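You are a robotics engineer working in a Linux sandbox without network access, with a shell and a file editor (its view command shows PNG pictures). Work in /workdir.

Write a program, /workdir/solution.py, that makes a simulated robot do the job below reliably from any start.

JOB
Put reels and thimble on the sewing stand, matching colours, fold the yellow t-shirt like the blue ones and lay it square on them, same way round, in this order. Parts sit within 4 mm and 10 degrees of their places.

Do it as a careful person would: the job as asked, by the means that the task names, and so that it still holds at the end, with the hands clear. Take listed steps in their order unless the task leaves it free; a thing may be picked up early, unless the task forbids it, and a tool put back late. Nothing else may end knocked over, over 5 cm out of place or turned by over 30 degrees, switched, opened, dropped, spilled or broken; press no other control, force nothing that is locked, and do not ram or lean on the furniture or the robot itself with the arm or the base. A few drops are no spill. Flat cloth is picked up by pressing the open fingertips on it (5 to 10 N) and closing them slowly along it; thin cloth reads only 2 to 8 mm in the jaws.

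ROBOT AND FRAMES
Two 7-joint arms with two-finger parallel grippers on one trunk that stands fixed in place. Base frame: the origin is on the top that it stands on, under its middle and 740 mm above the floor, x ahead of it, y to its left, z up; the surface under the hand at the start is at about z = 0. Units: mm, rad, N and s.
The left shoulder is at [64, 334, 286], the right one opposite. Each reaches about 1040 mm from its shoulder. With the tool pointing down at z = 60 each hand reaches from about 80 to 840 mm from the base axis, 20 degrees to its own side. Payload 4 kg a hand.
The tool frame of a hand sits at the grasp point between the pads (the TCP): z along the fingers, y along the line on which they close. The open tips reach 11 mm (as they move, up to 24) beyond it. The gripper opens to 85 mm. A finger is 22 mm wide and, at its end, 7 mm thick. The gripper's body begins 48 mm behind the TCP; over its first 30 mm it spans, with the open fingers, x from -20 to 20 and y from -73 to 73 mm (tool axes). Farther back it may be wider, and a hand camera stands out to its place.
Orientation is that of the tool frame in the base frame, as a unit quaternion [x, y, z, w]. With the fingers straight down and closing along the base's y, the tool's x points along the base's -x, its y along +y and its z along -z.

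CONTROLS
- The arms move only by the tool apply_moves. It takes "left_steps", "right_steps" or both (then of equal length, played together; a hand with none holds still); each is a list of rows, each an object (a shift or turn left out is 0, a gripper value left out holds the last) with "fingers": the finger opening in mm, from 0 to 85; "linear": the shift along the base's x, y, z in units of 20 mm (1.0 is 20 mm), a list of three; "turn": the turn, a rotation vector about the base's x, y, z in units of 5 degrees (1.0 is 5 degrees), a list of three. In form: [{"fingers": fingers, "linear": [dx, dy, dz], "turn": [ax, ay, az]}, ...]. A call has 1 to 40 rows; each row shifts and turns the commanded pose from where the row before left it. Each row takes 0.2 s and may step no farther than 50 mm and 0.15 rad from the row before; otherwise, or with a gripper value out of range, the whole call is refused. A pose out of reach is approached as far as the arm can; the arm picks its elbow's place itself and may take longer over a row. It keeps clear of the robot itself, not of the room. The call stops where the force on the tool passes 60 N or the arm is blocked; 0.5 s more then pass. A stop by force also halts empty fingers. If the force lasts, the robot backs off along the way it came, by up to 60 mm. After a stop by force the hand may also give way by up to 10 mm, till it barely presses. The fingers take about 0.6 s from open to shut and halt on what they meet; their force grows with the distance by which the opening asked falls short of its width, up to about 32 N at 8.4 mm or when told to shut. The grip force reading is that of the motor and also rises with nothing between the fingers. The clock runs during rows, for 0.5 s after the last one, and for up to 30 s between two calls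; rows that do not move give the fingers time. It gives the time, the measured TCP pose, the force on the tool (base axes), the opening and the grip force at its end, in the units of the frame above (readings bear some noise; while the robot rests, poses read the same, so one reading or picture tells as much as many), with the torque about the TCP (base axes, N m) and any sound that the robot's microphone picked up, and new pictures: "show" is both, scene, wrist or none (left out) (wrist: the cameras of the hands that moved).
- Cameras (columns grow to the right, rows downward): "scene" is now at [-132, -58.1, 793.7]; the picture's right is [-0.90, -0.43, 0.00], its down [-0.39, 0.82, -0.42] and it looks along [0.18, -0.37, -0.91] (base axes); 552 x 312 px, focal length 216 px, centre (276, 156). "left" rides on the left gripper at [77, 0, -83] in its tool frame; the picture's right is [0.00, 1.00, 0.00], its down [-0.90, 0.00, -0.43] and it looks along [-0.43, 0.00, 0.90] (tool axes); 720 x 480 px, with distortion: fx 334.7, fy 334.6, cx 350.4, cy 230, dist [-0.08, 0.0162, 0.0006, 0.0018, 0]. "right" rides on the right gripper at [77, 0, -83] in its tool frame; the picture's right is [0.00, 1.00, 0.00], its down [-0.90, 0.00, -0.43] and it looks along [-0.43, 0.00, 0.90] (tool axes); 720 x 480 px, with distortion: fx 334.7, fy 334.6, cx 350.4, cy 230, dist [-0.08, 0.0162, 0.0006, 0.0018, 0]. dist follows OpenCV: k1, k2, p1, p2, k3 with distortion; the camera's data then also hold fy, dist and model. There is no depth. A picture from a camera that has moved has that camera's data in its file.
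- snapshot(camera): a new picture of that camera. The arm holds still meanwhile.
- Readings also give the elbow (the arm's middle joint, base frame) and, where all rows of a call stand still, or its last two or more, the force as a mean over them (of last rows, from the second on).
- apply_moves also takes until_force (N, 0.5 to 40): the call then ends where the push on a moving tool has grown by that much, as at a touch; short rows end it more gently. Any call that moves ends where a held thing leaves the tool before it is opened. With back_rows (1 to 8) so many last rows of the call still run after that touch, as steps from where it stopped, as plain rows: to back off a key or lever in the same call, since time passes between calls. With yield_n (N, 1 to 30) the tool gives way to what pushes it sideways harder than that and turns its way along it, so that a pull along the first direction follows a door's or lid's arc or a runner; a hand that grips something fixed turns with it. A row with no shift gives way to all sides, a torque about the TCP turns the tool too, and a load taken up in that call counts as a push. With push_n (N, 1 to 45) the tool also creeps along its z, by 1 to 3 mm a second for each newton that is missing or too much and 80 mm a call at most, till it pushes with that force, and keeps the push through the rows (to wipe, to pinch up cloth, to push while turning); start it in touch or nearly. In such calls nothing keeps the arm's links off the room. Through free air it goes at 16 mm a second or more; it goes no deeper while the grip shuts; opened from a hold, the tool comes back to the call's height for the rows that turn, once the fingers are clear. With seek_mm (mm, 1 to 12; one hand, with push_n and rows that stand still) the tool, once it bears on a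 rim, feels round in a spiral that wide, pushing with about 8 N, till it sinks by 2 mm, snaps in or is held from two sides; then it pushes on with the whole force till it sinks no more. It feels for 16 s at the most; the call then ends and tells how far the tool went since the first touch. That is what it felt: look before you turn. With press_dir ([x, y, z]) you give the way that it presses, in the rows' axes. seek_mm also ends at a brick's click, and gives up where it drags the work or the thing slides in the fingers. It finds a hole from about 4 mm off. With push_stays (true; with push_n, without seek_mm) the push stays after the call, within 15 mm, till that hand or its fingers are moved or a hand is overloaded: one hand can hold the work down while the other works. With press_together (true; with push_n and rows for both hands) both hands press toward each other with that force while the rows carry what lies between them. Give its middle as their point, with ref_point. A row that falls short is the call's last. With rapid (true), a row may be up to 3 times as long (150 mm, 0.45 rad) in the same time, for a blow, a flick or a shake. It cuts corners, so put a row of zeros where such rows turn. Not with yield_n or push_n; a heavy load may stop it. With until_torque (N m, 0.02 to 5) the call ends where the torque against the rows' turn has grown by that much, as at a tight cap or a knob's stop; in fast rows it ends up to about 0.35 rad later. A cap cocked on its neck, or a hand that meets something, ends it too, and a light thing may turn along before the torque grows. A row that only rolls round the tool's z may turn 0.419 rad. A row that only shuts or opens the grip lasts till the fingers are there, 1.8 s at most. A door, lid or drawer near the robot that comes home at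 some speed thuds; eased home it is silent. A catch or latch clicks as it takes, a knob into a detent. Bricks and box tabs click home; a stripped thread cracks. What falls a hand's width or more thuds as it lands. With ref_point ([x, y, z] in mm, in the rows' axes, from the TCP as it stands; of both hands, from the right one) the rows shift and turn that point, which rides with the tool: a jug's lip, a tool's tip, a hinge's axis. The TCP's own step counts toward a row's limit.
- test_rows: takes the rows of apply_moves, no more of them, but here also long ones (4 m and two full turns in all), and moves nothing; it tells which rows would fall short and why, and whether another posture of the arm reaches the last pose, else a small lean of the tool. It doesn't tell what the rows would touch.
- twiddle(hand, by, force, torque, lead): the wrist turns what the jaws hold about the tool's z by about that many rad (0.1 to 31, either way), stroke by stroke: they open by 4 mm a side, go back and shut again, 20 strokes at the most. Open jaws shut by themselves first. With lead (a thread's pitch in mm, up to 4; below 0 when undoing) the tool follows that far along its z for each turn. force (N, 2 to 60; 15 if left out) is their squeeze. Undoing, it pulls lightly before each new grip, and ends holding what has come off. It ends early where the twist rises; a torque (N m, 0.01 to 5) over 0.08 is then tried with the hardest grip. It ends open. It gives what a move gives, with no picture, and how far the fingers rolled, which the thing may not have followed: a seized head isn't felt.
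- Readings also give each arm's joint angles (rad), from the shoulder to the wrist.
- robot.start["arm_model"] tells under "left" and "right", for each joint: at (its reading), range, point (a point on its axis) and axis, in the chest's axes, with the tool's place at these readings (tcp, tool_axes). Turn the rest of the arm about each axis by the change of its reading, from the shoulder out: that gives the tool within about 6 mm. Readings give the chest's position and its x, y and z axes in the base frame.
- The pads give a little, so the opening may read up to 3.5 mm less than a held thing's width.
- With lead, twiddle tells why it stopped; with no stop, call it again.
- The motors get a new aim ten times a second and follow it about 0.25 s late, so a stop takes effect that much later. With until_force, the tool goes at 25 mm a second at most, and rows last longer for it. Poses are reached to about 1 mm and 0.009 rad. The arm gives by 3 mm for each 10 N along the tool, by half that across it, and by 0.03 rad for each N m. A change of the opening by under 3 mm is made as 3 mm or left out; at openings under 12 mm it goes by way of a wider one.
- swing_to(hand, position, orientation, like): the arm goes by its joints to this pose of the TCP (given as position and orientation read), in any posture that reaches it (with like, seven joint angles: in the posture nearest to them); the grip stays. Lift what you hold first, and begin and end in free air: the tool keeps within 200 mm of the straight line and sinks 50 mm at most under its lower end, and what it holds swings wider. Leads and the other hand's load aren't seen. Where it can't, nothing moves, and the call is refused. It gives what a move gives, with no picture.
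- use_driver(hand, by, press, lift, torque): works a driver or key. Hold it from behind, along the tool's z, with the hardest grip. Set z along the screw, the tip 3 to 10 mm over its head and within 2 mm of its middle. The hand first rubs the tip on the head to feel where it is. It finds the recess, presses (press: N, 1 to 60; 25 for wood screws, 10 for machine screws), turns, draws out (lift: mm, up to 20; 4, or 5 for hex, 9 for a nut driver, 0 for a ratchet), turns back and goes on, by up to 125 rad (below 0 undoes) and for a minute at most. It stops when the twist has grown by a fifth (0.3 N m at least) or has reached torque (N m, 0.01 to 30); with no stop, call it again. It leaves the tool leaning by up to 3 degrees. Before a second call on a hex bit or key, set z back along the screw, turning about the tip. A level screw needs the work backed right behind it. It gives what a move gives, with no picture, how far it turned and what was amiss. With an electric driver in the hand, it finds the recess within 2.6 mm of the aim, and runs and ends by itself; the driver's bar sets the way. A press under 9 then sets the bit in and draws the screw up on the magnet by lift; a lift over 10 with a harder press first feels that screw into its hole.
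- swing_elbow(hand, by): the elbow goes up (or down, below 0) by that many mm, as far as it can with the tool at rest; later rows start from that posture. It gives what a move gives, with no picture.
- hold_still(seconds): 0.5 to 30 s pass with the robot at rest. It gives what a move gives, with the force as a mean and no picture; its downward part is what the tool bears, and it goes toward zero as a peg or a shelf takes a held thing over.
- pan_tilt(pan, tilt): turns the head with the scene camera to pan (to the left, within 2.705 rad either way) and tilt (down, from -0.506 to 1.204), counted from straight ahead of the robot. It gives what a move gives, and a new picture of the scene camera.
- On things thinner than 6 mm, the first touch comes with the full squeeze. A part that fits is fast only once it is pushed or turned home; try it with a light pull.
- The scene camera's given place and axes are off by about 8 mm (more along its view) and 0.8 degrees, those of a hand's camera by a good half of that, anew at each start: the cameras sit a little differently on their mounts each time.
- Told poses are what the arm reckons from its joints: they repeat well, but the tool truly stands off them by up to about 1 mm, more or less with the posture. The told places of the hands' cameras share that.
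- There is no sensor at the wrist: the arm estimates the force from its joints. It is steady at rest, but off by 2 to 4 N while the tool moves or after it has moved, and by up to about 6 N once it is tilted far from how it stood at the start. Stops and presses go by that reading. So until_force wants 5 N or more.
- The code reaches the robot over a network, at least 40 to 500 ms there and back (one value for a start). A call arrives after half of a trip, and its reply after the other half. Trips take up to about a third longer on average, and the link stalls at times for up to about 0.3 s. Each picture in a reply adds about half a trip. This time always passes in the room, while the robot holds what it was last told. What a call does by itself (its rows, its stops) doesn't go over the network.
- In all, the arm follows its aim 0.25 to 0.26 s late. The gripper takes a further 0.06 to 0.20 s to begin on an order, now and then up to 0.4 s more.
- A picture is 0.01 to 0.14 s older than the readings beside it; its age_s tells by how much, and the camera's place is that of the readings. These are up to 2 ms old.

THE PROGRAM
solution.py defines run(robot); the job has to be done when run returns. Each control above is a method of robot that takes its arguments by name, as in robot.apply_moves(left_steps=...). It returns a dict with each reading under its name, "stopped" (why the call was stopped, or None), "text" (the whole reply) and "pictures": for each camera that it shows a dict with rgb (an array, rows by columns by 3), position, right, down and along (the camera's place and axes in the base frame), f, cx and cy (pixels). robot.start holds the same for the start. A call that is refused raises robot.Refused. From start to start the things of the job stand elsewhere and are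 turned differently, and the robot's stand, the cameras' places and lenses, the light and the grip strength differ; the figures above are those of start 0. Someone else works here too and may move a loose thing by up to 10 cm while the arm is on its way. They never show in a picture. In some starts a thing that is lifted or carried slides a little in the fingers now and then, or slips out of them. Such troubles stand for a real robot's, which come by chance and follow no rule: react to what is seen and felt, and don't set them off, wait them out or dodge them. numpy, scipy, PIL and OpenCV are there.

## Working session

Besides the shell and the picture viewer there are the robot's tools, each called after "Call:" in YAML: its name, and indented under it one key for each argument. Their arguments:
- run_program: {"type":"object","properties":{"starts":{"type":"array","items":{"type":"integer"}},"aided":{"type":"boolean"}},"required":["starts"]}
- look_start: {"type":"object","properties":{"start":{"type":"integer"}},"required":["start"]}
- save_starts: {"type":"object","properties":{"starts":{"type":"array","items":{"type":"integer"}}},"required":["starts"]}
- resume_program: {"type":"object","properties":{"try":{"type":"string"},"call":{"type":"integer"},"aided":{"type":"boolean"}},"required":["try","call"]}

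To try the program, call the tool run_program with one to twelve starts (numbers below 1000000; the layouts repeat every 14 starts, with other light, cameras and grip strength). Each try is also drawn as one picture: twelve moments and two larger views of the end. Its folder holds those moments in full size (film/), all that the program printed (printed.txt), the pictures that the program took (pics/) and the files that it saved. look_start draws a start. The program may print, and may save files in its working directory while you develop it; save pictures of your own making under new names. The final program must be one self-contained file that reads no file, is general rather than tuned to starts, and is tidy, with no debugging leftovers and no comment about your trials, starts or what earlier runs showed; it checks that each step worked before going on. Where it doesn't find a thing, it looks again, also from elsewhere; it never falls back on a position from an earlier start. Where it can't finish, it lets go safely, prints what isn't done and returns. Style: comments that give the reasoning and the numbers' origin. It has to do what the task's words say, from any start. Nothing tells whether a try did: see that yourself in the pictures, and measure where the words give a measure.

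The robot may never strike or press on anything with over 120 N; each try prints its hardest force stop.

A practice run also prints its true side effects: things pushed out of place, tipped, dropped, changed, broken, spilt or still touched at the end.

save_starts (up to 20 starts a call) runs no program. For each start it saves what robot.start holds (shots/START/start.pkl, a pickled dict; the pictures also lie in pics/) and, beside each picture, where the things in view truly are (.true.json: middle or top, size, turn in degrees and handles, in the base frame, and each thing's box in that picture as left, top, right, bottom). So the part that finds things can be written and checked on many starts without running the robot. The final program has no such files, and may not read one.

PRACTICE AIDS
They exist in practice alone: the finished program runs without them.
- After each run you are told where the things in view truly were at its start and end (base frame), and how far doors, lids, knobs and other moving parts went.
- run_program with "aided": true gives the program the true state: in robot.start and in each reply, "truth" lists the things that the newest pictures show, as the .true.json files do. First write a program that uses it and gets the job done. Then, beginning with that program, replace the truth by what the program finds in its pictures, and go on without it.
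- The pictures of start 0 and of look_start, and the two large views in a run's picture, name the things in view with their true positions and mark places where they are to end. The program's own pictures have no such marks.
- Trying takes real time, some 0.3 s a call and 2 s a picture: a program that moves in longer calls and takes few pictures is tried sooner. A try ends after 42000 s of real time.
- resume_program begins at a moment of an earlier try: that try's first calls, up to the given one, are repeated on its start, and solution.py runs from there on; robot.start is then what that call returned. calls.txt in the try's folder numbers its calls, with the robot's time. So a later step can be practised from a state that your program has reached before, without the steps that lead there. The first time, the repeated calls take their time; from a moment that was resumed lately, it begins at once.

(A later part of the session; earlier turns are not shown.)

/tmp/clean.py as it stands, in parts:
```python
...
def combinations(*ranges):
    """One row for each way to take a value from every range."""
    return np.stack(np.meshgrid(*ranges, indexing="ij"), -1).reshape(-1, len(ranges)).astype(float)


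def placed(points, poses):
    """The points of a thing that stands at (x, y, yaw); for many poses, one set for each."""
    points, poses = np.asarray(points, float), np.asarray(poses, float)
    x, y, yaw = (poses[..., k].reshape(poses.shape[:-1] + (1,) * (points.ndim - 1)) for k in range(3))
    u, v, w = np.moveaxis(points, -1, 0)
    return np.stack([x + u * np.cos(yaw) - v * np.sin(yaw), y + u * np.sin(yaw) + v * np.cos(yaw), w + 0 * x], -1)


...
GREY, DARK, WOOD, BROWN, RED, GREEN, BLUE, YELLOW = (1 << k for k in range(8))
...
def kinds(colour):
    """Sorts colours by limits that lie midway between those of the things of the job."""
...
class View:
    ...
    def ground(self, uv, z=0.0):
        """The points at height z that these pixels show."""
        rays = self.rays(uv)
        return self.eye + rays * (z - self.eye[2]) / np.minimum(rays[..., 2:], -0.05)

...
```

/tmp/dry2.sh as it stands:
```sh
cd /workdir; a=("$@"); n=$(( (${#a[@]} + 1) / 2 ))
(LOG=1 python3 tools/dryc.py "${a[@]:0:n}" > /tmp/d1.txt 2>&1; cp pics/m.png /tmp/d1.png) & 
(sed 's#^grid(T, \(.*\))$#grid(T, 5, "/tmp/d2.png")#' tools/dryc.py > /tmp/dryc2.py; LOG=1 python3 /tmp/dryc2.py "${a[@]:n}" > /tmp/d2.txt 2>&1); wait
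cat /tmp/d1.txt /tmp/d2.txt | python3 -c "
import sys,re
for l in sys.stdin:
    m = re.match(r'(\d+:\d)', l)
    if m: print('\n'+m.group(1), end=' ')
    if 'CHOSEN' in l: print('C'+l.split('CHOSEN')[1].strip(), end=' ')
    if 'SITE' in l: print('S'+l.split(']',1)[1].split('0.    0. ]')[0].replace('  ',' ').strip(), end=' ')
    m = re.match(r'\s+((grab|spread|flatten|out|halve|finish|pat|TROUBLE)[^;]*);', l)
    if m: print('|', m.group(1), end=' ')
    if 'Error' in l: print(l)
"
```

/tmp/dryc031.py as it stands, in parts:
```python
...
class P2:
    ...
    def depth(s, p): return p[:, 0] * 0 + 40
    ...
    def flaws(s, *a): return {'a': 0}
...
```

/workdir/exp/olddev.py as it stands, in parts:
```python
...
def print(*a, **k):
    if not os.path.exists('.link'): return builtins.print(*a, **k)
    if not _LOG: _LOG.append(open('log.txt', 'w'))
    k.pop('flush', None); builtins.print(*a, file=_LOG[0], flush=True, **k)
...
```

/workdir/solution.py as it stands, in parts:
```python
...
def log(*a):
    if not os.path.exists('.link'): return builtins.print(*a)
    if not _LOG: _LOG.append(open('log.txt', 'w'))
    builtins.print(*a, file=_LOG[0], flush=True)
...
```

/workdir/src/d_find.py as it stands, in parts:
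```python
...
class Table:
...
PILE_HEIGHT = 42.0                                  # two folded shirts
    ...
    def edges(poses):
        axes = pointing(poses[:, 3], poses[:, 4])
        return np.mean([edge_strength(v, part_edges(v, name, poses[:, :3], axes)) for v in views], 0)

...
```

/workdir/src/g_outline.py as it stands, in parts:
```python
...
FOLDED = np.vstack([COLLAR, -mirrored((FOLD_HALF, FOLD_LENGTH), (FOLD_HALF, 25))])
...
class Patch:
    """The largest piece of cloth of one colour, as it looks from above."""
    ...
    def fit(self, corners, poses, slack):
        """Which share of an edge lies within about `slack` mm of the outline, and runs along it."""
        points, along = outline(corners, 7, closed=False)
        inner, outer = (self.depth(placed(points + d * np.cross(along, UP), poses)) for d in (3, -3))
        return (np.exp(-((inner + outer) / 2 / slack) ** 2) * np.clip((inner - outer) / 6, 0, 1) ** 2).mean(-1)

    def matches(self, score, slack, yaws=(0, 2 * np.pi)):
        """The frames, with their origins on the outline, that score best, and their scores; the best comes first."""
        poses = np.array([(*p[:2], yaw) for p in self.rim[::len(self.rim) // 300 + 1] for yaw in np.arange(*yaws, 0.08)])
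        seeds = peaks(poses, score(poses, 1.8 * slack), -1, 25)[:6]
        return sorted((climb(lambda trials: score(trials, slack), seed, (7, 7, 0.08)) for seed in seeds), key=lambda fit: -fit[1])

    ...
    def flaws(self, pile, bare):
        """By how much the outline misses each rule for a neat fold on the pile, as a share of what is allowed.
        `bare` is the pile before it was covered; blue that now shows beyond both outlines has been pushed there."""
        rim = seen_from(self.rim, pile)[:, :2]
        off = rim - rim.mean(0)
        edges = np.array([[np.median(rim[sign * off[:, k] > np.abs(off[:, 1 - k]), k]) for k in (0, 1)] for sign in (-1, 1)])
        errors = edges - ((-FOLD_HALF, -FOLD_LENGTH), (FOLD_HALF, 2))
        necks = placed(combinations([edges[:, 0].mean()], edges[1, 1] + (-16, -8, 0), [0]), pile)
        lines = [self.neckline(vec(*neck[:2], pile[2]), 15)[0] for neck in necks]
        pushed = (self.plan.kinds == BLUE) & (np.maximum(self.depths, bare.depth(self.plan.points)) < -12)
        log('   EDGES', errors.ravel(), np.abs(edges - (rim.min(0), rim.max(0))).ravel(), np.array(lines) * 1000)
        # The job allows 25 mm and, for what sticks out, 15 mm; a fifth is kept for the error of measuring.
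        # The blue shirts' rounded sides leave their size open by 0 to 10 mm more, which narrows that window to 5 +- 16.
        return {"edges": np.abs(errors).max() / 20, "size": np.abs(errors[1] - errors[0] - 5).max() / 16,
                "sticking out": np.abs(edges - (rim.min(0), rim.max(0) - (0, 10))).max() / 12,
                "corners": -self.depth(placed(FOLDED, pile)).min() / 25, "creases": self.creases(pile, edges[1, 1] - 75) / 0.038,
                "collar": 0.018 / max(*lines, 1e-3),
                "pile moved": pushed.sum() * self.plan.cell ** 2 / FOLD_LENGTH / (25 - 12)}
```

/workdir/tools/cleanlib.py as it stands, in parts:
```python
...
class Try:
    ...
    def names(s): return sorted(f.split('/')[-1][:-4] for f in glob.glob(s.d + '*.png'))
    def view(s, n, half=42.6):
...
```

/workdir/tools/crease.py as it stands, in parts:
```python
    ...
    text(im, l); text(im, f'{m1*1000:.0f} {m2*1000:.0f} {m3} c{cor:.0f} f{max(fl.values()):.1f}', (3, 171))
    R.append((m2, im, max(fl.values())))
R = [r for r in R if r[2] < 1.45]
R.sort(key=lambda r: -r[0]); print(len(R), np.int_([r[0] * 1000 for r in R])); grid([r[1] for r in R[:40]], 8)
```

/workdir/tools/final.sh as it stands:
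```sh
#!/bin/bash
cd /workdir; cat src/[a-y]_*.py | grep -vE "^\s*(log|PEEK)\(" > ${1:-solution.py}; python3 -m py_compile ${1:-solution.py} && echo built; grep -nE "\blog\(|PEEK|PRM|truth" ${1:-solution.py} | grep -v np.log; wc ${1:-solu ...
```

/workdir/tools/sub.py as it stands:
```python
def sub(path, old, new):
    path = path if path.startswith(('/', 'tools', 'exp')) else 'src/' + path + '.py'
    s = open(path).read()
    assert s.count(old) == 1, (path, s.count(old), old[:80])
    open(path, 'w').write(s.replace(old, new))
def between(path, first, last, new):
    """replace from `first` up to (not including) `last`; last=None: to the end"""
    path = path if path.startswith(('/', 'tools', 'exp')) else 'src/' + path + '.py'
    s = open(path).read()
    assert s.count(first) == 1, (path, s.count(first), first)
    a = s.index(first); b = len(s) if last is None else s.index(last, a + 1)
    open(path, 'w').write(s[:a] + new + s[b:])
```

```bash
cd /workdir; sed -n 255,410p src/i_shirt.py
```

```text
        log('   CUFFS', face, {h: np.int_(seen_from(p, pose))[:2].tolist() for h, p in grips.items()})
        take = line_through(*grips.values()) if len(grips) == 2 else None
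        if take and take.half > 145 and abs(take.angle) < 2.2:
            cost, *fold = pair.plan([(vec(*take), np.array([self.aloft(take.half - 5)]))], patch.middle, 6 + 2 * self.stale, twist=0)
            log('   CHOSEN', round(cost, 1), round(take.angle, 2))
        if not fold:
            # The arms would have to cross.  Hung from the tip of one sleeve, though, the shirt offers its other side.
            reach = {h: norm(p - at(pose)) for h, p in cuffs.items()}
            return self.spread_from([(h, p) for h, p in cuffs.items() if reach[h] > max(reach.values()) - 20])
        pair.yaws = fold[0]
        pair.take(take, 30)
        pair.carry(pair.route(take, patch.middle, fold[2][0]))
        return self.draw_in(cuffs=True) if self.stretch() > 320 else self.spread("left")

    # ---- folding

    def lift(self, middle, yaws, take, lines, **how):
        """Pinches the shirt for a fold and brings it to the first of the fold's lines; gives the others."""
        self.pair.yaws = yaws
        self.pair.take(Line(*take), **how)
        self.spots["shirt"] = at(0.33 * lines[0] + 0.67 * lines[-1])
        self.pair.carry(self.pair.route(take, middle, lines[0]))
        return lines[1:]

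    def halve(self, pose, corners):
        """Lifts the flat shirt across its middle and lays it down with the hem half under the collar half."""
        order = 1 if np.sin(pose[2]) < 0 else -1
        take = laid_out([line_through(*(corners + WAIST * Y)[::order])], pose)[0]
        # Hem and neck touch down together, and are drawn on by 3 cm so that they lie straight.
        way = ((WAIST + 44, WAIST + 14), (WAIST - 25, WAIST - 40), (0, 22))
        path = [Line(0, y, z, order * np.pi / 2, take[4] - 2) for y, z in way]
        middle, best = placed((0, WAIST, 0), pose), (np.inf,)
        shape = [(-12, 160, 20, 0), (60, 215, 10, 0), (180, 175, 0, 0), (WAIST, 100, 0, 0)]
        for cost, site in sorted(self.pair.sites(path, shape), key=lambda option: option[0]):
            lines = laid_out(path, site)
            if abs(site[1]) < 160:
                # Wrists keep 30 cm from their shoulders; between the arms' feet they meet unless they lean ahead.
                lines[:, 5] = np.clip(1.1 - lines[:, 0] / 300, 0, 0.85)
            effort, *fold = self.pair.plan([(take, lines)], middle, best[0] - cost)
            if fold:
                neck = vec(*placed((0, FOLD_LENGTH, 0), site)[:2], site[2])
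                after = self.plan_sides(neck, lambda x: -FOLD_LENGTH, best[0] - cost - effort)[0]
                best = cheapest([best, (cost + effort + after, fold)])
                log('   OPTION', site * (1, 1, 57.3), vec(cost, effort, after))
        log('   CHOSEN', round(best[0], 1), vec(*best[1][0].values()), best[1][2][-1][[0, 1, 3]])
        self.pair.lay(self.lift(middle, *best[1], opening=30))

    def plan_sides(self, pose, bottom_at, bound=np.inf):
        """A plan to lift the halved shirt along the line of one side fold and lay it on the pile, both sides under."""
        # The hanging side lands on the pile and is laid out as far as its other edge; from there the hands
        # come back over it.  (x, z) of that way, where x points to the pinched side:
        way = [(152, 360), (92, 272), (-26, 258), (-97, 187), (-43, 135), (14, 78), (52, 52), (68, 22)]
        folds = []
        for side, order in combinations((1, -1), (1, -1)):
            bottom = bottom_at(side * SIDE_FOLD)
            target = vec(*placed((0, -(bottom + FOLD_LENGTH) / 2 + 3, 0), self.pile)[:2], self.pile[2])

            def line(x, z):
                return line_through(*[vec(side * x, y, z) for y in (min(-34, 383 + 2 * bottom), bottom + 16)][::int(order)])

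            lines = laid_out([line(x, PILE_HEIGHT + z) for x, z in way], target)
            lines[:-1, 4] -= 2
            folds.append((laid_out([line(SIDE_FOLD, 0)], pose)[0], lines))
        return self.pair.plan(folds, placed((0, -110, 0), pose), bound)

    def finish(self, patch, pose):
        cost, *fold = self.plan_sides(pose, lambda x: patch.span(pose, [x])[1][0])
        log('   CHOSEN', round(cost, 1), vec(*fold[0].values()), fold[1][[0, 1, 3]], fold[2][-1][[0, 1, 3]])
        # The hand at the shoulder has to catch the hem under it too; two layers read up to 3.6 mm, four more.
        shoulder = min(HANDS, key=lambda h: norm(ends(fold[1], h) - at(pose)))
        lines = self.lift(placed((0, -110, 0), pose), *fold, opening=46, press=3.5, least={shoulder: 3.8})
        self.pair.lay([*self.pair.held_back(lines[:4], OTHER[shoulder], unit(at(lines[0] - lines[1]))), *lines[4:]])

    def pat(self):
        """Presses the springy side folds flat with the open fingertips."""
        body, spots = self.body, placed(combinations((-66, 66), (-150, -60), [PILE_HEIGHT + 63]), self.pile)
        options = [[Key(spot, leaning(self.pile[2] + yaw), 60, LEVEL, finger_reach(60)) for spot in spots] for yaw in (0, np.pi)]
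        _, hand, keys = cheapest((sum(grip_cost(body, h, key) for key in keys), h, keys) for h in HANDS for keys in options)
        body.make_way(hand, keys)
        body.travel(hand, keys[0]._replace(p=keys[0].p + 50 * UP))
        for key in keys:
            body.move({hand: key})
            body.shift({hand: -66 * UP}, step=5, until_force=12)
            # The fingers spring open as they leave the cloth, which the robot may take for a loss and stop.
            body.persist(lambda: body.shift({hand: (key.p - body.position(hand, key.reach))[2] * UP}, step=22))

    # ---- the whole

    def neat(self, bare, leeway):
        """Whether the shirt lies on the pile as asked."""
        patch = self.body.persist(lambda: self.view_pile(placed((0, -FOLD_LENGTH / 2, 0), self.pile), YELLOW))
        self.spots["shirt"], flaws = patch.middle, patch.flaws(self.pile, bare)
        log('   NEAT', {k: round(float(v), 2) for k, v in flaws.items()})
        return max(flaws.values()) < 1 + leeway

    def advance(self):
        """Takes the shirt one stage on from how it lies; tells whether it is done."""
        if self.lane is None:
            self.prepare()
        patch = self.look()
        self.stale += 1
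        promising = patch.area > 55000 and self.stale < 13  # halved, the shirt covers 75000 square mm; less is a heap
        if promising and (pose := patch.halved()) is not None:
            bare = self.find_pile()
            self.finish(patch, pose)
            # With each fold, a little more of the margin for measuring is given up, down to the job's own limits.
            self.stale, self.leeway = 13, min(self.leeway + 0.05, 0.25)
            if not self.neat(bare, self.leeway + 0.45):    # patting may mend that much
                return False
            self.body.persist(self.pat)
            return self.neat(bare, self.leeway)
        pose, face = patch.collar() if promising else (None, 0)
        if promising and face >= 0 and (waist := patch.waist()):
            self.halve(*waist)
        elif not promising or self.stale > 9:
            self.stale = 0
            self.spread(self.grab(patch))
        elif face:
            self.flatten(patch, pose, face)
        else:
            self.spread_from(patch.corners(self.free))
        return False

    def put_down(self):
        """Lowers the shirt, if it hangs, onto the lane and lets go.  Only one hand keeps it, so it cannot be torn,
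        and that hand first lifts it by its whole length, so that no part of it stays over an edge."""
        body = self.body
        keeps = sorted((h for h in HANDS if self.pair.holds(h) and body.position(h)[2] > 80), key=lambda h: h in body.jammed)[:1]
        with suppress(Trouble):
            body.grip([h for h in HANDS if h not in keeps], 30)
            for hand in keeps:
                self.spots["shirt"] = self.lane
                body.jammed.discard(hand)   # mostly it is free once the other arm has gone
                body.persist(lambda: body.move(self.in_lane(hand, [(0, 520), (150, 70)], [(-330, 300)] * 2)))
        with suppress(Trouble):
            self.pair.let_go(HANDS)

    def run(self):
        """Tells whether the shirt ends folded on the pile."""
        for _ in range(60):     # from a heap to a finished fold it takes about seven stages
            try:
                self.body.unjam()
                if self.advance():
                    return True
            except Trouble as trouble:
                log('   TROUBLE', trouble)
                self.stale += 2
                self.put_down()
        return False

    def restore(self, covered):
        """Slides the pile back to where it was found; tells whether it is there, within the 5 cm that the job allows."""
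        if self.home is None:
            return True
        self.body.persist(lambda: self.push(self.home, YELLOW if covered else BLUE))
        return norm(placed((0, -FOLD_LENGTH / 2, 0), self.pile) - self.home) < 50
```

```bash
cd /workdir; cat > /tmp/ed.py <<'EOF'
exec(open('/workdir/tools/sub.py').read())
sub('g_outline', '''                "collar": 0.018 / max(*lines, 1e-3),
''', '''                "square": -self.depth(placed(combinations(edges[:, 0], edges[:1, 1], [0]), pile)).min() / 17,
                "collar": 0.018 / max(*lines, 1e-3),
''')
EOF
python3 /tmp/ed.py; cat tools/lib.py | head -20; (time python3 tools/cleanends.py 031) 2>&1 | sed 's/edges.*{/{/' > /tmp/e31.txt & (time python3 tools/cleanends.py 035) 2>&1 | sed 's/edges.*{/{/'; wait; cat /tmp/e31.txt
```

```text
import glob, sys
for _f in sorted(glob.glob('/workdir/src/[a-z]_*.py')): exec(compile(open(_f).read(), _f, 'exec'))
def load(f):
    """picture saved by Spy -> View, json"""
    f = f.rsplit('.', 1)[0]; j = json.load(open(f + '.json')); pic = dict(j['cam'], rgb=cv2.imread(f + '.png')[..., ::-1].copy())
    return View(pic), j
def tool(st, h): return vec(*st[h + '_position']), Rot.from_quat(st[h + '_orientation']).as_matrix()
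def grid(T, cols, out='/workdir/pics/m.png'):
    H = max(t.shape[0] for t in T); W = max(t.shape[1] for t in T)
    T = [np.pad(np.uint8(np.clip(t, 0, 255)), ((0, H - t.shape[0] + 2), (0, W - t.shape[1] + 2), (0, 0))) for t in T]
    while len(T) % cols: T.append(T[0] * 0)
    cv2.imwrite(out, np.vstack([np.hstack(T[i:i + cols]) for i in range(0, len(T), cols)])[..., ::-1])
def text(im, s, p=(3, 13), c=(255, 255, 255)):
    p = tuple(int(a) for a in p); cv2.putText(im, s, p, 0, 0.42, (0, 0, 0), 3); cv2.putText(im, s, p, 0, 0.42, c, 1); return im
1076 /212_left.png /245_left.png {'edge': 0.48, 'size': 0.59, 'stic': 0.38, 'corn': 0.22, 'crea': 0.48, 'squa': 0.66, 'coll': 0.41, 'pile': 0.0}
1077 172_right.png 204_right.png {'edge': 0.24, 'size': 0.4, 'stic': 0.42, 'corn': 0.45, 'crea': 0.54, 'squa': 0.44, 'coll': 0.34, 'pile': 0.04}
/workdir/runs/035_start1078 no pair None
1079 /284_left.png /316_left.png {'edge': 0.42, 'size': 0.33, 'stic': 0.33, 'corn': 0.39, 'crea': 0.5, 'squa': 0.74, 'coll': 0.38, 'pile': 0.32}
1080 /151_left.png /186_left.png {'edge': 0.63, 'size': 0.19, 'stic': 0.49, 'corn': 1.39, 'crea': 0.67, 'squa': 1.3, 'coll': 0.38, 'pile': 0.0}
1081 270_right.png 304_right.png {'edge': 0.25, 'size': 0.12, 'stic': 0.4, 'corn': 0.34, 'crea': 0.57, 'squa': 0.8, 'coll': 0.34, 'pile': 0.3}
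1082 212_right.png 247_right.png {'edge': 0.6, 'size': 0.77, 'stic': 0.41, 'corn': 0.58, 'crea': 0.82, 'squa': 0.59, 'coll': 0.44, 'pile': 0.18}
1083 /172_left.png /211_left.png {'edge': 0.3, 'size': 0.21, 'stic': 0.45, 'corn': 0.5, 'crea': 0.5, 'squa': 0.85, 'coll': 0.35, 'pile': 0.0}
1084 /465_left.png /501_left.png {'edge': 0.7, 'size': 0.2, 'stic': 0.49, 'corn': 0.74, 'crea': 0.49, 'squa': 0.83, 'coll': 0.36, 'pile': 0.13}
/workdir/runs/035_start1085 no pair /workdir/runs/035_start1085/pics/611_left.png
1086 /185_left.png /224_left.png {'edge': 0.43, 'size': 0.36, 'stic': 0.41, 'corn': 0.31, 'crea': 0.68, 'squa': 0.81, 'coll': 0.76, 'pile': 0.0}
1087 103_right.png 212_right.png {'edge': 0.71, 'size': 0.46, 'stic': 0.26, 'corn': 0.48, 'crea': 0.48, 'squa': 0.35, 'coll': 0.4, 'pile': 0.09}

real	0m14.699s
user	0m14.118s
sys	0m0.299s
/workdir/runs/031_start1064 no pair None
1065 /311_left.png /348_left.png {'edge': 0.3, 'size': 0.25, 'stic': 0.6, 'corn': 0.34, 'crea': 0.5, 'squa': 0.65, 'coll': 0.46, 'pile': 0.19}
1066 /304_left.png /335_left.png {'edge': 0.66, 'size': 0.72, 'stic': 0.69, 'corn': 1.07, 'crea': 0.6, 'squa': 1.97, 'coll': 0.34, 'pile': 0.0}
1067 267_right.png 298_right.png {'edge': 0.27, 'size': 0.37, 'stic': 0.57, 'corn': 0.35, 'crea': 0.53, 'squa': 0.93, 'coll': 0.37, 'pile': 0.05}
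1068 188_right.png 220_right.png {'edge': 0.54, 'size': 0.52, 'stic': 0.62, 'corn': 0.7, 'crea': 0.57, 'squa': 0.62, 'coll': 0.38, 'pile': 0.06}
1069 /524_left.png /562_left.png {'edge': 0.67, 'size': 0.72, 'stic': 0.96, 'corn': 0.31, 'crea': 1.34, 'squa': 0.92, 'coll': 0.41, 'pile': 0.0}
1070 /344_left.png /386_left.png {'edge': 0.45, 'size': 0.52, 'stic': 0.58, 'corn': 0.44, 'crea': 0.7, 'squa': 0.57, 'coll': 0.43, 'pile': 0.13}
1071 285_right.png /324_left.png {'edge': 0.31, 'size': 0.48, 'stic': 0.46, 'corn': 0.46, 'crea': 0.66, 'squa': 0.89, 'coll': 0.42, 'pile': 0.23}
1072 /191_left.png /234_left.png {'edge': 0.42, 'size': 0.62, 'stic': 0.64, 'corn': 0.34, 'crea': 0.65, 'squa': 0.88, 'coll': 0.72, 'pile': 0.0}
1073 190_right.png /223_left.png {'edge': 0.65, 'size': 0.51, 'stic': 0.39, 'corn': 0.81, 'crea': 0.64, 'squa': 0.41, 'coll': 0.4, 'pile': 0.07}
1074 /239_left.png /277_left.png {'edge': 0.72, 'size': 0.53, 'stic': 0.88, 'corn': 0.31, 'crea': 0.43, 'squa': 0.68, 'coll': 0.57, 'pile': 0.0}
1075 /252_left.png /293_left.png {'edge': 0.61, 'size': 0.25, 'stic': 0.55, 'corn': 0.56, 'crea': 0.65, 'squa': 0.63, 'coll': 0.56, 'pile': 0.04}

real	0m11.977s
user	0m11.315s
sys	0m0.296s
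```

```bash
cd /workdir; sed -e 's/R.append((m2, im, max(fl.values())))/fl.pop("square"); R.append((cor \/ 1000, im, max(fl.values())))/' -e 's/r\[2\] < 1.45/r[2] < 1.25/' -e 's/R\[:40\]/R[:24]/' tools/crease.py > /tmp/crease2.py; time python3 /tmp/crease2.py; cat > /tmp/c80.py <<'EOF'
exec(open('/workdir/tools/cleanlib.py').read())
T = Try('035_start1080'); print(T.names()[-10:])
EOF
python3 /tmp/c80.py
```

```text
58 [33 32 30 27 24 23 21 18 16 16 15 15 14 14 14 14 13 13 13 13 13 12 12 11 11 10 10 10 10 10 10 10 10  9  9  9  9  9  9  9  9  9  8  8  7  7  7  7  7  7  7  7  7
  6  6  6  6  4]
['128_left', '128_right', '140_left', '140_right', '150_left', '150_right', '151_left', '170_left', '186_left', '187_right']
real	0m14.156s
user	0m11.766s
sys	0m1.199s
```

View /workdir/pics/m.png

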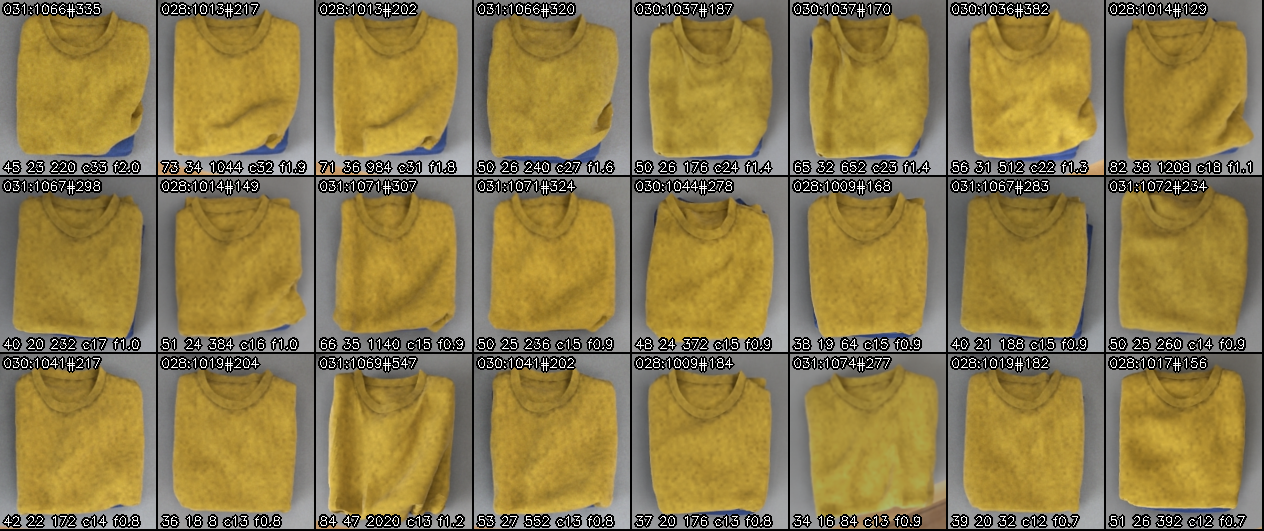

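```bash
cd /workdir; cat > /tmp/c80.py <<'EOF'
exec(open('/workdir/tools/cleanlib.py').read())
T = Try('035_start1080')
b, e = T.view('151_left'), T.view('186_left')
k = b.kinds[60:330, 170:550]; c = b.ground(np.argwhere(k == BLUE).mean(0)[::-1] + (170, 60), 38)
B = Patch([b], c, BLUE, PILE_HEIGHT - 4); pose, sc = B.matches(lambda *t: B.fit(FOLDED, *t), 4)[0]
for n in ('170_left', '186_left'):
    print({k: round(float(v), 2) for k, v in Patch([T.view(n)], c, YELLOW, PILE_HEIGHT + 14).flaws(pose, B).items()})
EOF
python3 /tmp/c80.py; grep -n "def view_pile" -A22 src/i_shirt.py; grep -n "leeway" src/i_shirt.py; sed -n 300,372p src/b_motion.py
```

```text
{'edges': 0.36, 'size': 0.1, 'sticking out': 0.49, 'corners': 0.87, 'creases': 0.6, 'square': 1.23, 'collar': 0.38, 'pile moved': 0.0}
{'edges': 0.28, 'size': 0.15, 'sticking out': 0.52, 'corners': 0.93, 'creases': 0.67, 'square': 1.31, 'collar': 0.38, 'pile moved': 0.0}
34:    def view_pile(self, spot, kind):
35-        """The top shirt's outline, at the height where its rounded sides are widest.  The yellow
36-        one stands highest at its lower edge, so the camera goes nearly over that edge."""
37-        z, slant, sides = (PILE_HEIGHT + 14, 0.18, [self.pile[2] - np.pi / 2]) if kind == YELLOW else (PILE_HEIGHT - 4, 0, YAWS)
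38-        return Patch([self.scene.look_at(at(spot, z), slant, 430, sides, (0.27, 0.27))], spot, kind, z)
39-
40-    def find_pile(self, kind=BLUE):
41-        """Measures the pile's pose from its outline, which it gives too.  Being nearly square, a pile that has
42-        been nudged fits as well a quarter turn off, so it is looked for near its known turn."""
43-        spot, yaws = self.roughly("pile"), (0, 2 * np.pi) if self.pile is None else self.pile[2] + vec(-0.7, 0.7)
44-        for _ in range(2):
45-            patch = self.view_pile(spot, kind)
46-            pose, score = patch.matches(lambda *trial: patch.fit(FOLDED, *trial), 14 if kind == YELLOW else 4, yaws)[0]
47-            log('   PILE', pose * (1, 1, 57.3), round(score, 2))
48-            if score > 0.3 and norm(at(patch.middle - spot)) < 50:
49-                self.note_pile(pose)
50-                return patch
51-            spot = patch.middle
52-        raise Trouble("the pile's outline is not clear")
53-
54-    def note_pile(self, pose):
55-        spots = placed(combinations((-62, 0, 62), (-25, -78, -132, -185), [0]), pose)
56-        self.pile, self.spots["pile"] = pose, spots.mean(0)
21:        self.leeway = 0
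343:    def neat(self, bare, leeway):
348:        return max(flaws.values()) < 1 + leeway
361:            self.stale, self.leeway = 13, min(self.leeway + 0.05, 0.25)
362:            if not self.neat(bare, self.leeway + 0.45):    # patting may mend that much
365:            return self.neat(bare, self.leeway)
        """Turns of the tool swing the elbow sideways, while the plans count on it being within 10 cm of the top."""
        q = self.joints(hand)
        if abs(q[2]) * (0.25 + abs(np.sin(q[1]))) > limit:
            self.call("swing_elbow", hand=hand, by=150)
            q = self.joints(hand)
            if q[1] < 0 and abs(q[2]) > 1.2:
                self.jammed.add(hand)
                raise Trouble(f"the {hand} elbow went up on the far side of its shoulder")

    def move(self, ways, step=45.0, **options):
        """Takes each hand through its waypoints.  If one falls behind, an elbow may be in its way."""
        ways = {h: [way] if isinstance(way, Key) else way for h, way in ways.items()}
        for elbows in ((), HANDS):
            for hand in elbows:
                self.raise_elbow(hand, 0.12)
            reply = self.play(self.rows(ways, step), **options)
            if not reply["short"]:
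                return reply
        for hand in reply["short"]:
            self.jammed.add(hand)
            self.missed[hand].append(ways[hand][-1].p)
        raise Trouble(f"the {hand} hand did not get where it should")

    def _snags(self, hand, way):
        """How deep the arm would cut into a margin of 6 mm around anything, row by row."""
        arm, postures, depths = self.arm[hand], {h: self.joints(h) for h in HANDS}, []
        other = self.balls(OTHER[hand])
        for key in way:
            for postures in self._leg(postures, {hand: key}, 45.0):
                balls = self.balls(hand, postures[hand])
                gap = np.minimum(self.room.gap(balls), (norm(balls[:, None] - other) - arm.berth).min(1))
                # The robot's own guard stops a hand some 35 mm sooner at the foot of its arm.
                foot = norm(balls[:, :2] - arm.shoulder[:2]) - 90 + np.maximum(balls[:, 2] - 340, 0)
                gap[len(arm.LINK_BALLS):] = np.minimum(gap, foot)[len(arm.LINK_BALLS):]
                cramped = 0.05 * max(230 - norm(balls[-1, :2] - arm.shoulder[:2]), 0)  # the arm is folded up tight there
                depths.append(np.maximum(arm.radius + 6 - gap, 0)[1:].max() + cramped)
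        return depths

    def travel(self, hand, *keys, **options):
        """A move that goes round whatever stands in the straight way to its first waypoint."""
        here, goal = self.position(hand), keys[0].p
        halfway = self.arm[hand].pose((self.joints(hand) + self.posture(hand, keys[0])[0]) / 2)
        aside, best = unit(np.cross(UP, goal - here)), ([], self._snags(hand, keys[:1]))
        vias = [at(halfway[0], max(here[2], goal[2])), at(halfway[0], 380)]
        for via in vias + [(here + goal) / 2 + d * aside + 40 * UP for d in (110, -110, 240, -240)]:
            if any(best[1]):
                detour = [Key(via, halfway[1], keys[0].fingers)]
                best = min(best, (detour, self._snags(hand, detour + [keys[0]])), key=lambda way: sum(way[1]))
        if max(best[1]) > max(best[1][0], min(best[1][-1], 35), 16):  # the balls are 10 mm bulkier than the arm
            self.missed[hand].append(keys[-1].p)
            raise Trouble(f"there is no free way for the {hand} hand")
        return self.move({hand: best[0] + list(keys)}, **options)

    def rest(self, hand, outward=0.1, reach=450, height=380):
        way = toward(SIDE[hand] * outward)
        return Key(at(self.arm[hand].shoulder + reach * way, height), tool_axes(-UP, way))

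    def make_way(self, hand, keys):
        """Takes the other arm out of the room that this one needs at these waypoints."""
        other, radius = OTHER[hand], self.arm[hand].radius
        needed = np.array([self.balls(hand, self.posture(hand, key)[0]) for key in keys])

        def gap(q):
            return (norm(needed[:, :, None] - self.balls(other, q)) - radius - radius[:, None]).min()

        if gap(None) < 110:
            rests = [self.rest(other, a, *place) for a in (-0.3, 0.1, 0.5, 0.9) for place in ((300, 450), (450, 380))]
            costs = [cost + max(130 - gap(q), 0) / 100 + 0.01 * norm(q - self.joints(other))
                     for q, cost in (self.posture(other, rest, other=self.balls(hand)) for rest in rests)]
            self.travel(other, rests[np.argmin(costs)])

    def unjam(self):
        """Brings an arm that rows could not move on back to rest by its joints."""
```

```bash
cd /workdir; cat > /tmp/ed.py <<'EOF'
exec(open('/workdir/tools/sub.py').read())
sub('g_outline', '''        return {"edges": np.abs(errors).max() / 20,''', '''        # A square fold's lower corners are rounded off by 4 to 16 mm, a bunched one by more.
        return {"edges": np.abs(errors).max() / 20,''')
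EOF
python3 /tmp/ed.py; tail -12 src/g_outline.py; tools/final.sh; diff solution.py old/solution_035.py; time bash /tmp/dry2.sh 0:0 7:0 10:0 12:0 2>&1 | tail -30
```

```text
        lines = [self.neckline(vec(*neck[:2], pile[2]), 15)[0] for neck in necks]
        pushed = (self.plan.kinds == BLUE) & (np.maximum(self.depths, bare.depth(self.plan.points)) < -12)
        log('   EDGES', errors.ravel(), np.abs(edges - (rim.min(0), rim.max(0))).ravel(), np.array(lines) * 1000)
        # The job allows 25 mm and, for what sticks out, 15 mm; a fifth is kept for the error of measuring.
        # The blue shirts' rounded sides leave their size open by 0 to 10 mm more, which narrows that window to 5 +- 16.
        # A square fold's lower corners are rounded off by 4 to 16 mm, a bunched one by more.
        return {"edges": np.abs(errors).max() / 20, "size": np.abs(errors[1] - errors[0] - 5).max() / 16,
                "sticking out": np.abs(edges - (rim.min(0), rim.max(0) - (0, 10))).max() / 12,
                "corners": -self.depth(placed(FOLDED, pile)).min() / 25, "creases": self.creases(pile, edges[1, 1] - 75) / 0.038,
                "square": -self.depth(placed(combinations(edges[:, 0], edges[:1, 1], [0]), pile)).min() / 17,
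                "collar": 0.018 / max(*lines, 1e-3),
                "pile moved": pushed.sum() * self.plan.cell ** 2 / FOLD_LENGTH / (25 - 12)}
built
569:        # Colours are kept as log(R/G), log(G/B) and log brightness, each taken
  2238  15848 122278 solution.py
241,242c241
<         # The arms that are stuck, the places that a hand did not get to, and the grips that failed.
<         self.jammed, self.missed, self.fumbled = set(), {h: [] for h in HANDS}, []
---
>         self.jammed, self.missed = set(), {h: [] for h in HANDS}
397,402c396,398
<         turns = np.array([[norm(row.get("turn", [0])) for row in r] for r in rows.values()]).T
<         count, turning = len(turns), turns.sum(0).max()
<         calls = max(-(-count // 40), round(turning / 14))
<         while max(some.sum(0).max() for some in np.array_split(turns, calls)) > 1.5 * 14:
<             calls += 1
<         for some in np.array_split(np.arange(count), calls):
---
>         count = len(next(iter(rows.values())))
>         turning = max(sum(norm(row.get("turn", [0])) for row in r) for r in rows.values())
>         for some in np.array_split(np.arange(count), max(-(-count // 40), round(turning / 14))):
991,993d986
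<     def on_part(points):
<         return centres[:, None] + np.vstack(points) @ facing(view, centres, np.sign(look) * axis)
< 
995c988
<         return share([view], on_part(points), kind)
---
>         return share([view], centres[:, None] + np.vstack(points) @ facing(view, centres, np.sign(look) * axis), kind)
1002,1004c995
<     # Against the wood of rim and floor, only the dark hole in its end sets a reel off.
<     hole, flange = (sample(view.colour, view.project(on_part(ring(r, height / 2, 8))))[..., 2].min(1) for r in (1.5, 8))
<     return thread * flanges * (1 - found(beside, WOOD) + np.clip(2 * (flange - hole), 0, 1))
---
>     return thread * flanges * (1 - found(beside, WOOD))
1014c1005
<         spots = spots[(on_stand == (floor == DECK)) & ((floor == 0) | (table.inside(spots) > 0))]
---
>         spots = spots[(on_stand == (floor == DECK)) & (table.inside(spots) > 0)]
1071,1074c1062
<     cost += 2 * sum(norm(p - key.p) < 75 for p in body.missed[hand])
<     # A failed grip is tried another way round: a neighbour may have been under a finger, or in the camera's way.
<     alike = [old.R[:, 1] @ key.R[:, 1] for old in body.fumbled if norm(old.p - key.p) < 15]
<     cost += sum(0.3 * (cosine ** 2 + max(cosine, 0) ** 8) for cosine in alike)
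---
>     cost += 2 * sum(norm(p - key.p) < 60 for p in body.missed[hand])
1271,1273c1259
<                 with suppress(Trouble):  # beside an arm's foot, one side may be all there is
<                     views.append(self.scene.look_at(at(spot, 15), 0.5, 280, bearing(views[0].eye - spot[:3]) + vec(2, -2)))
<                 self.body.unjam()
---
>                 views.append(self.scene.look_at(at(spot, 15), 0.5, 280, bearing(views[0].eye - spot[:3]) + vec(2, -2)))
1302d1287
<         body.fumbled.append(take)   # until it proves good
1316d1300
<         body.fumbled.pop()
1427c1411
<         for step in range(32):
---
>         for step in range(24):
1433c1417
<                 name = next((name for name in names if tries[name] < 9), None)
---
>                 name = next((name for name in names if tries[name] < 7), None)
1613d1596
<         # A square fold's lower corners are rounded off by 4 to 16 mm, a bunched one by more.
1617d1599
<                 "square": -self.depth(placed(combinations(edges[:, 0], edges[:1, 1], [0]), pile)).min() / 17,
2219c2201
<     parts, late, folded, restored = [*THREADS, "thimble"], [], False, True
---
>     parts, folded, restored = [*THREADS, "thimble"], False, True
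2228,2229c2210
<         still = sewing.run(doubt=True)  # the shirt may have brushed the stand
<         parts, late = still, [name for name in parts if name not in still]
---
>         parts = sewing.run(doubt=True)  # the shirt may have brushed the stand
2232,2234c2213,2214
<     for fault, names in (("Not on the stand:", parts), ("Put on the stand only after the work on the shirt:", late)):
<         if names:
<             print(fault, ", ".join(name if name == "thimble" else name + " reel" for name in names))
---
>     if parts:
>         print("Not on the stand:", ", ".join(name if name == "thimble" else name + " reel" for name in parts))

0:0 | out 3 | grab 26 S1.6 [ 155.5 -287.5  25.   0.  260.   0.   0. ] | spread 52 C2.4 -0.66 S3.8 [ 170.5 -317.5  25.   0.2 193.   0.   0. ] | flatten 84 C3.5 [-1.6 -1.6] [ 410.5 -212.5    0.5] | halve 109 C1.9 [ 1.6 -1.6] [ 368.8 -328.7    2. ] [300.3   0.2   1.2] | finish 152  ARMS 17 6/5 | pat 183 | out 191 
7:0 | out 15 | grab 42 S3.6 [195.5 126.5 25.  -0.2 260. | spread 72 C0.6 -0.89 S5.0 [180.5 96.5 25.  -0.2 193. | flatten 99 C2.9 [-1.6  1.6] [525.5 126.5   0.5] | halve 122 C5.3 [-1.6 -1.6] [483.8  10.3   2. ] [ 267.9 -182.6   -1.4] | finish 191  ARMS -70 7/6  ARMS -40 6/4  ARMS -37 5/4  ARMS -13 6/5 | pat 238 | out 262 
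10:0 | out 28 | grab 54 S10.1 [170.5 156.5 105.  -0.2 260. | spread 81 C1.5 -0.89 S10.9 [170.5 -53.5 25.  0.2 193. | flatten 106 C17.5 [-1.6  1.6] [350.5  51.5   0.2] | halve 126 C11.9 [-1.6 -1.6] [243.8 113.5   1.8] [278.3 597.1   1.2] | finish 186  ARMS 12 6/3  ARMS 6 9/11 | pat 224 | out 248 
12:0 | out 3 | grab 26 S3.7 [ 219.5 -336.5  25.   0.5 260.   0.   0. ] | spread 51 C0.2 -0.19 S2.2 [ 174.5 -306.5  25.   0.2 193.   0.   0. ] | flatten 76 C5.2 [-1.6 -1.6] [ 429.5 -186.5    0.7] | halve 95 C3.5 [ 1.6 -1.6] [ 415.8 -309.2   -0.9] [271.1 -11.4  -1. ] | finish 132 | pat 162 | out 166 real	1m14.749s
user	2m21.401s
sys	0m2.484s
```

```bash
cd /workdir; cp -r src old/src_038; cp solution.py old/solution_038.py; python3 - <<'EOF'
import glob, re
for run in ('028', '030', '029', '037', '032', '033', '034', '016', '017'):
    out = []
    for f in sorted(glob.glob(f'runs/{run}_*/log.txt')):
        m = re.findall(r' t(\d+) \+\S+ r(\d+)', open(f).read())
        if m: out.append((int(m[-1][0]) - int(m[0][0]), sum(int(r) for _, r in m)))
    print(run, out, 'sum h', round(sum(r for _, r in out) / 3600, 2))
EOF
```

```text
028 [(622, 3464), (534, 3062), (2227, 14728), (859, 4907), (612, 3868), (686, 3435), (426, 2081), (2483, 14659), (511, 2612), (2493, 14728), (564, 3217), (992, 5663)] sum h 21.23
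030 [(1144, 9792), (534, 3626), (1279, 10742), (1267, 10841), (631, 3965), (524, 3271), (740, 4127), (1349, 10764), (944, 7692), (460, 3394), (615, 4309), (546, 3260)] sum h 21.05
029 [] sum h 0.0
037 [(944, 652), (574, 443), (442, 359), (318, 264), (814, 594), (1056, 737), (7, 6), (293, 243), (562, 415), (312, 254), (566, 417), (803, 622)] sum h 1.39
032 [] sum h 0.0
033 [] sum h 0.0
034 [] sum h 0.0
016 [] sum h 0.0
017 [] sum h 0.0
```

```bash
cd /workdir; cmp solution.py old/solution_038.py && printf 'def run(robot):\n    raise RuntimeError("probe only: not a candidate program")\n' > solution.py; cat solution.py
```

```text
def run(robot):
    raise RuntimeError("probe only: not a candidate program")
```

Call:
run_program:
  starts: [0]
  aided: true

```text
start 0: the program crashed; ended at 0 s after 0 calls; force stops 0; side effects: none; picture: runs/038_start0/film.png
truly, at the start (base frame, mm): sewing stand middle [76.0, -673.0, 31.0], turned 161.0 degrees; green thread reel middle [327.0, -705.0, 19.0], turned -4.0 degrees; blue thread reel middle [381.0, -575.0, 19.0], turned -59.0 degrees; red thread reel middle [173.0, -440.0, 19.0], turned -121.0 degrees; white thread reel middle [402.0, -435.0, 19.0], turned -100.0 degrees; brass thimble middle [328.0, -450.0, 12.0], turned 49.0 degrees; yellow t-shirt middle [204.0, -246.0, 33.0], its own corners (two of the hem, then the upper outer ends) [[182.0, -308.0, 2.0], [208.0, -286.0, 1.0], [206.0, -171.0, 1.0], [208.0, -329.0, 1.0]], the middle of its top edge [159.0, -279.0, 30.0], 21% lying open; leaflet middle [-140.0, -614.0, 133.0], turned 87.0 degrees; folded blue t-shirt middle [307.0, 64.0, 31.0], turned 69.0 degrees; folded blue t-shirt middle [312.0, 67.0, 10.0], turned 66.0 degrees
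truly, at the end (base frame, mm): sewing stand middle [76.0, -673.0, 31.0], turned 161.0 degrees; green thread reel middle [327.0, -705.0, 19.0], turned -4.0 degrees; blue thread reel middle [381.0, -575.0, 19.0], turned -59.0 degrees; red thread reel middle [173.0, -440.0, 19.0], turned -121.0 degrees; white thread reel middle [402.0, -435.0, 19.0], turned -100.0 degrees; brass thimble middle [328.0, -450.0, 12.0], turned 49.0 degrees; yellow t-shirt middle [204.0, -246.0, 33.0], its own corners (two of the hem, then the upper outer ends) [[182.0, -308.0, 2.0], [208.0, -286.0, 1.0], [206.0, -171.0, 1.0], [208.0, -329.0, 1.0]], the middle of its top edge [159.0, -279.0, 30.0], 21% lying open; leaflet middle [-140.0, -614.0, 133.0], turned 87.0 degrees; folded blue t-shirt middle [307.0, 64.0, 31.0], turned 69.0 degrees; folded blue t-shirt middle [312.0, 67.0, 10.0], turned 66.0 degrees
Traceback (most recent call last):
  File "solution.py", line 2, in run
    raise RuntimeError("probe only: not a candidate program")
RuntimeError: probe only: not a candidate program
```

```bash
cd /workdir; cp old/solution_038.py solution.py; wc solution.py
```

```text
  2238  15848 122278 solution.py
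```

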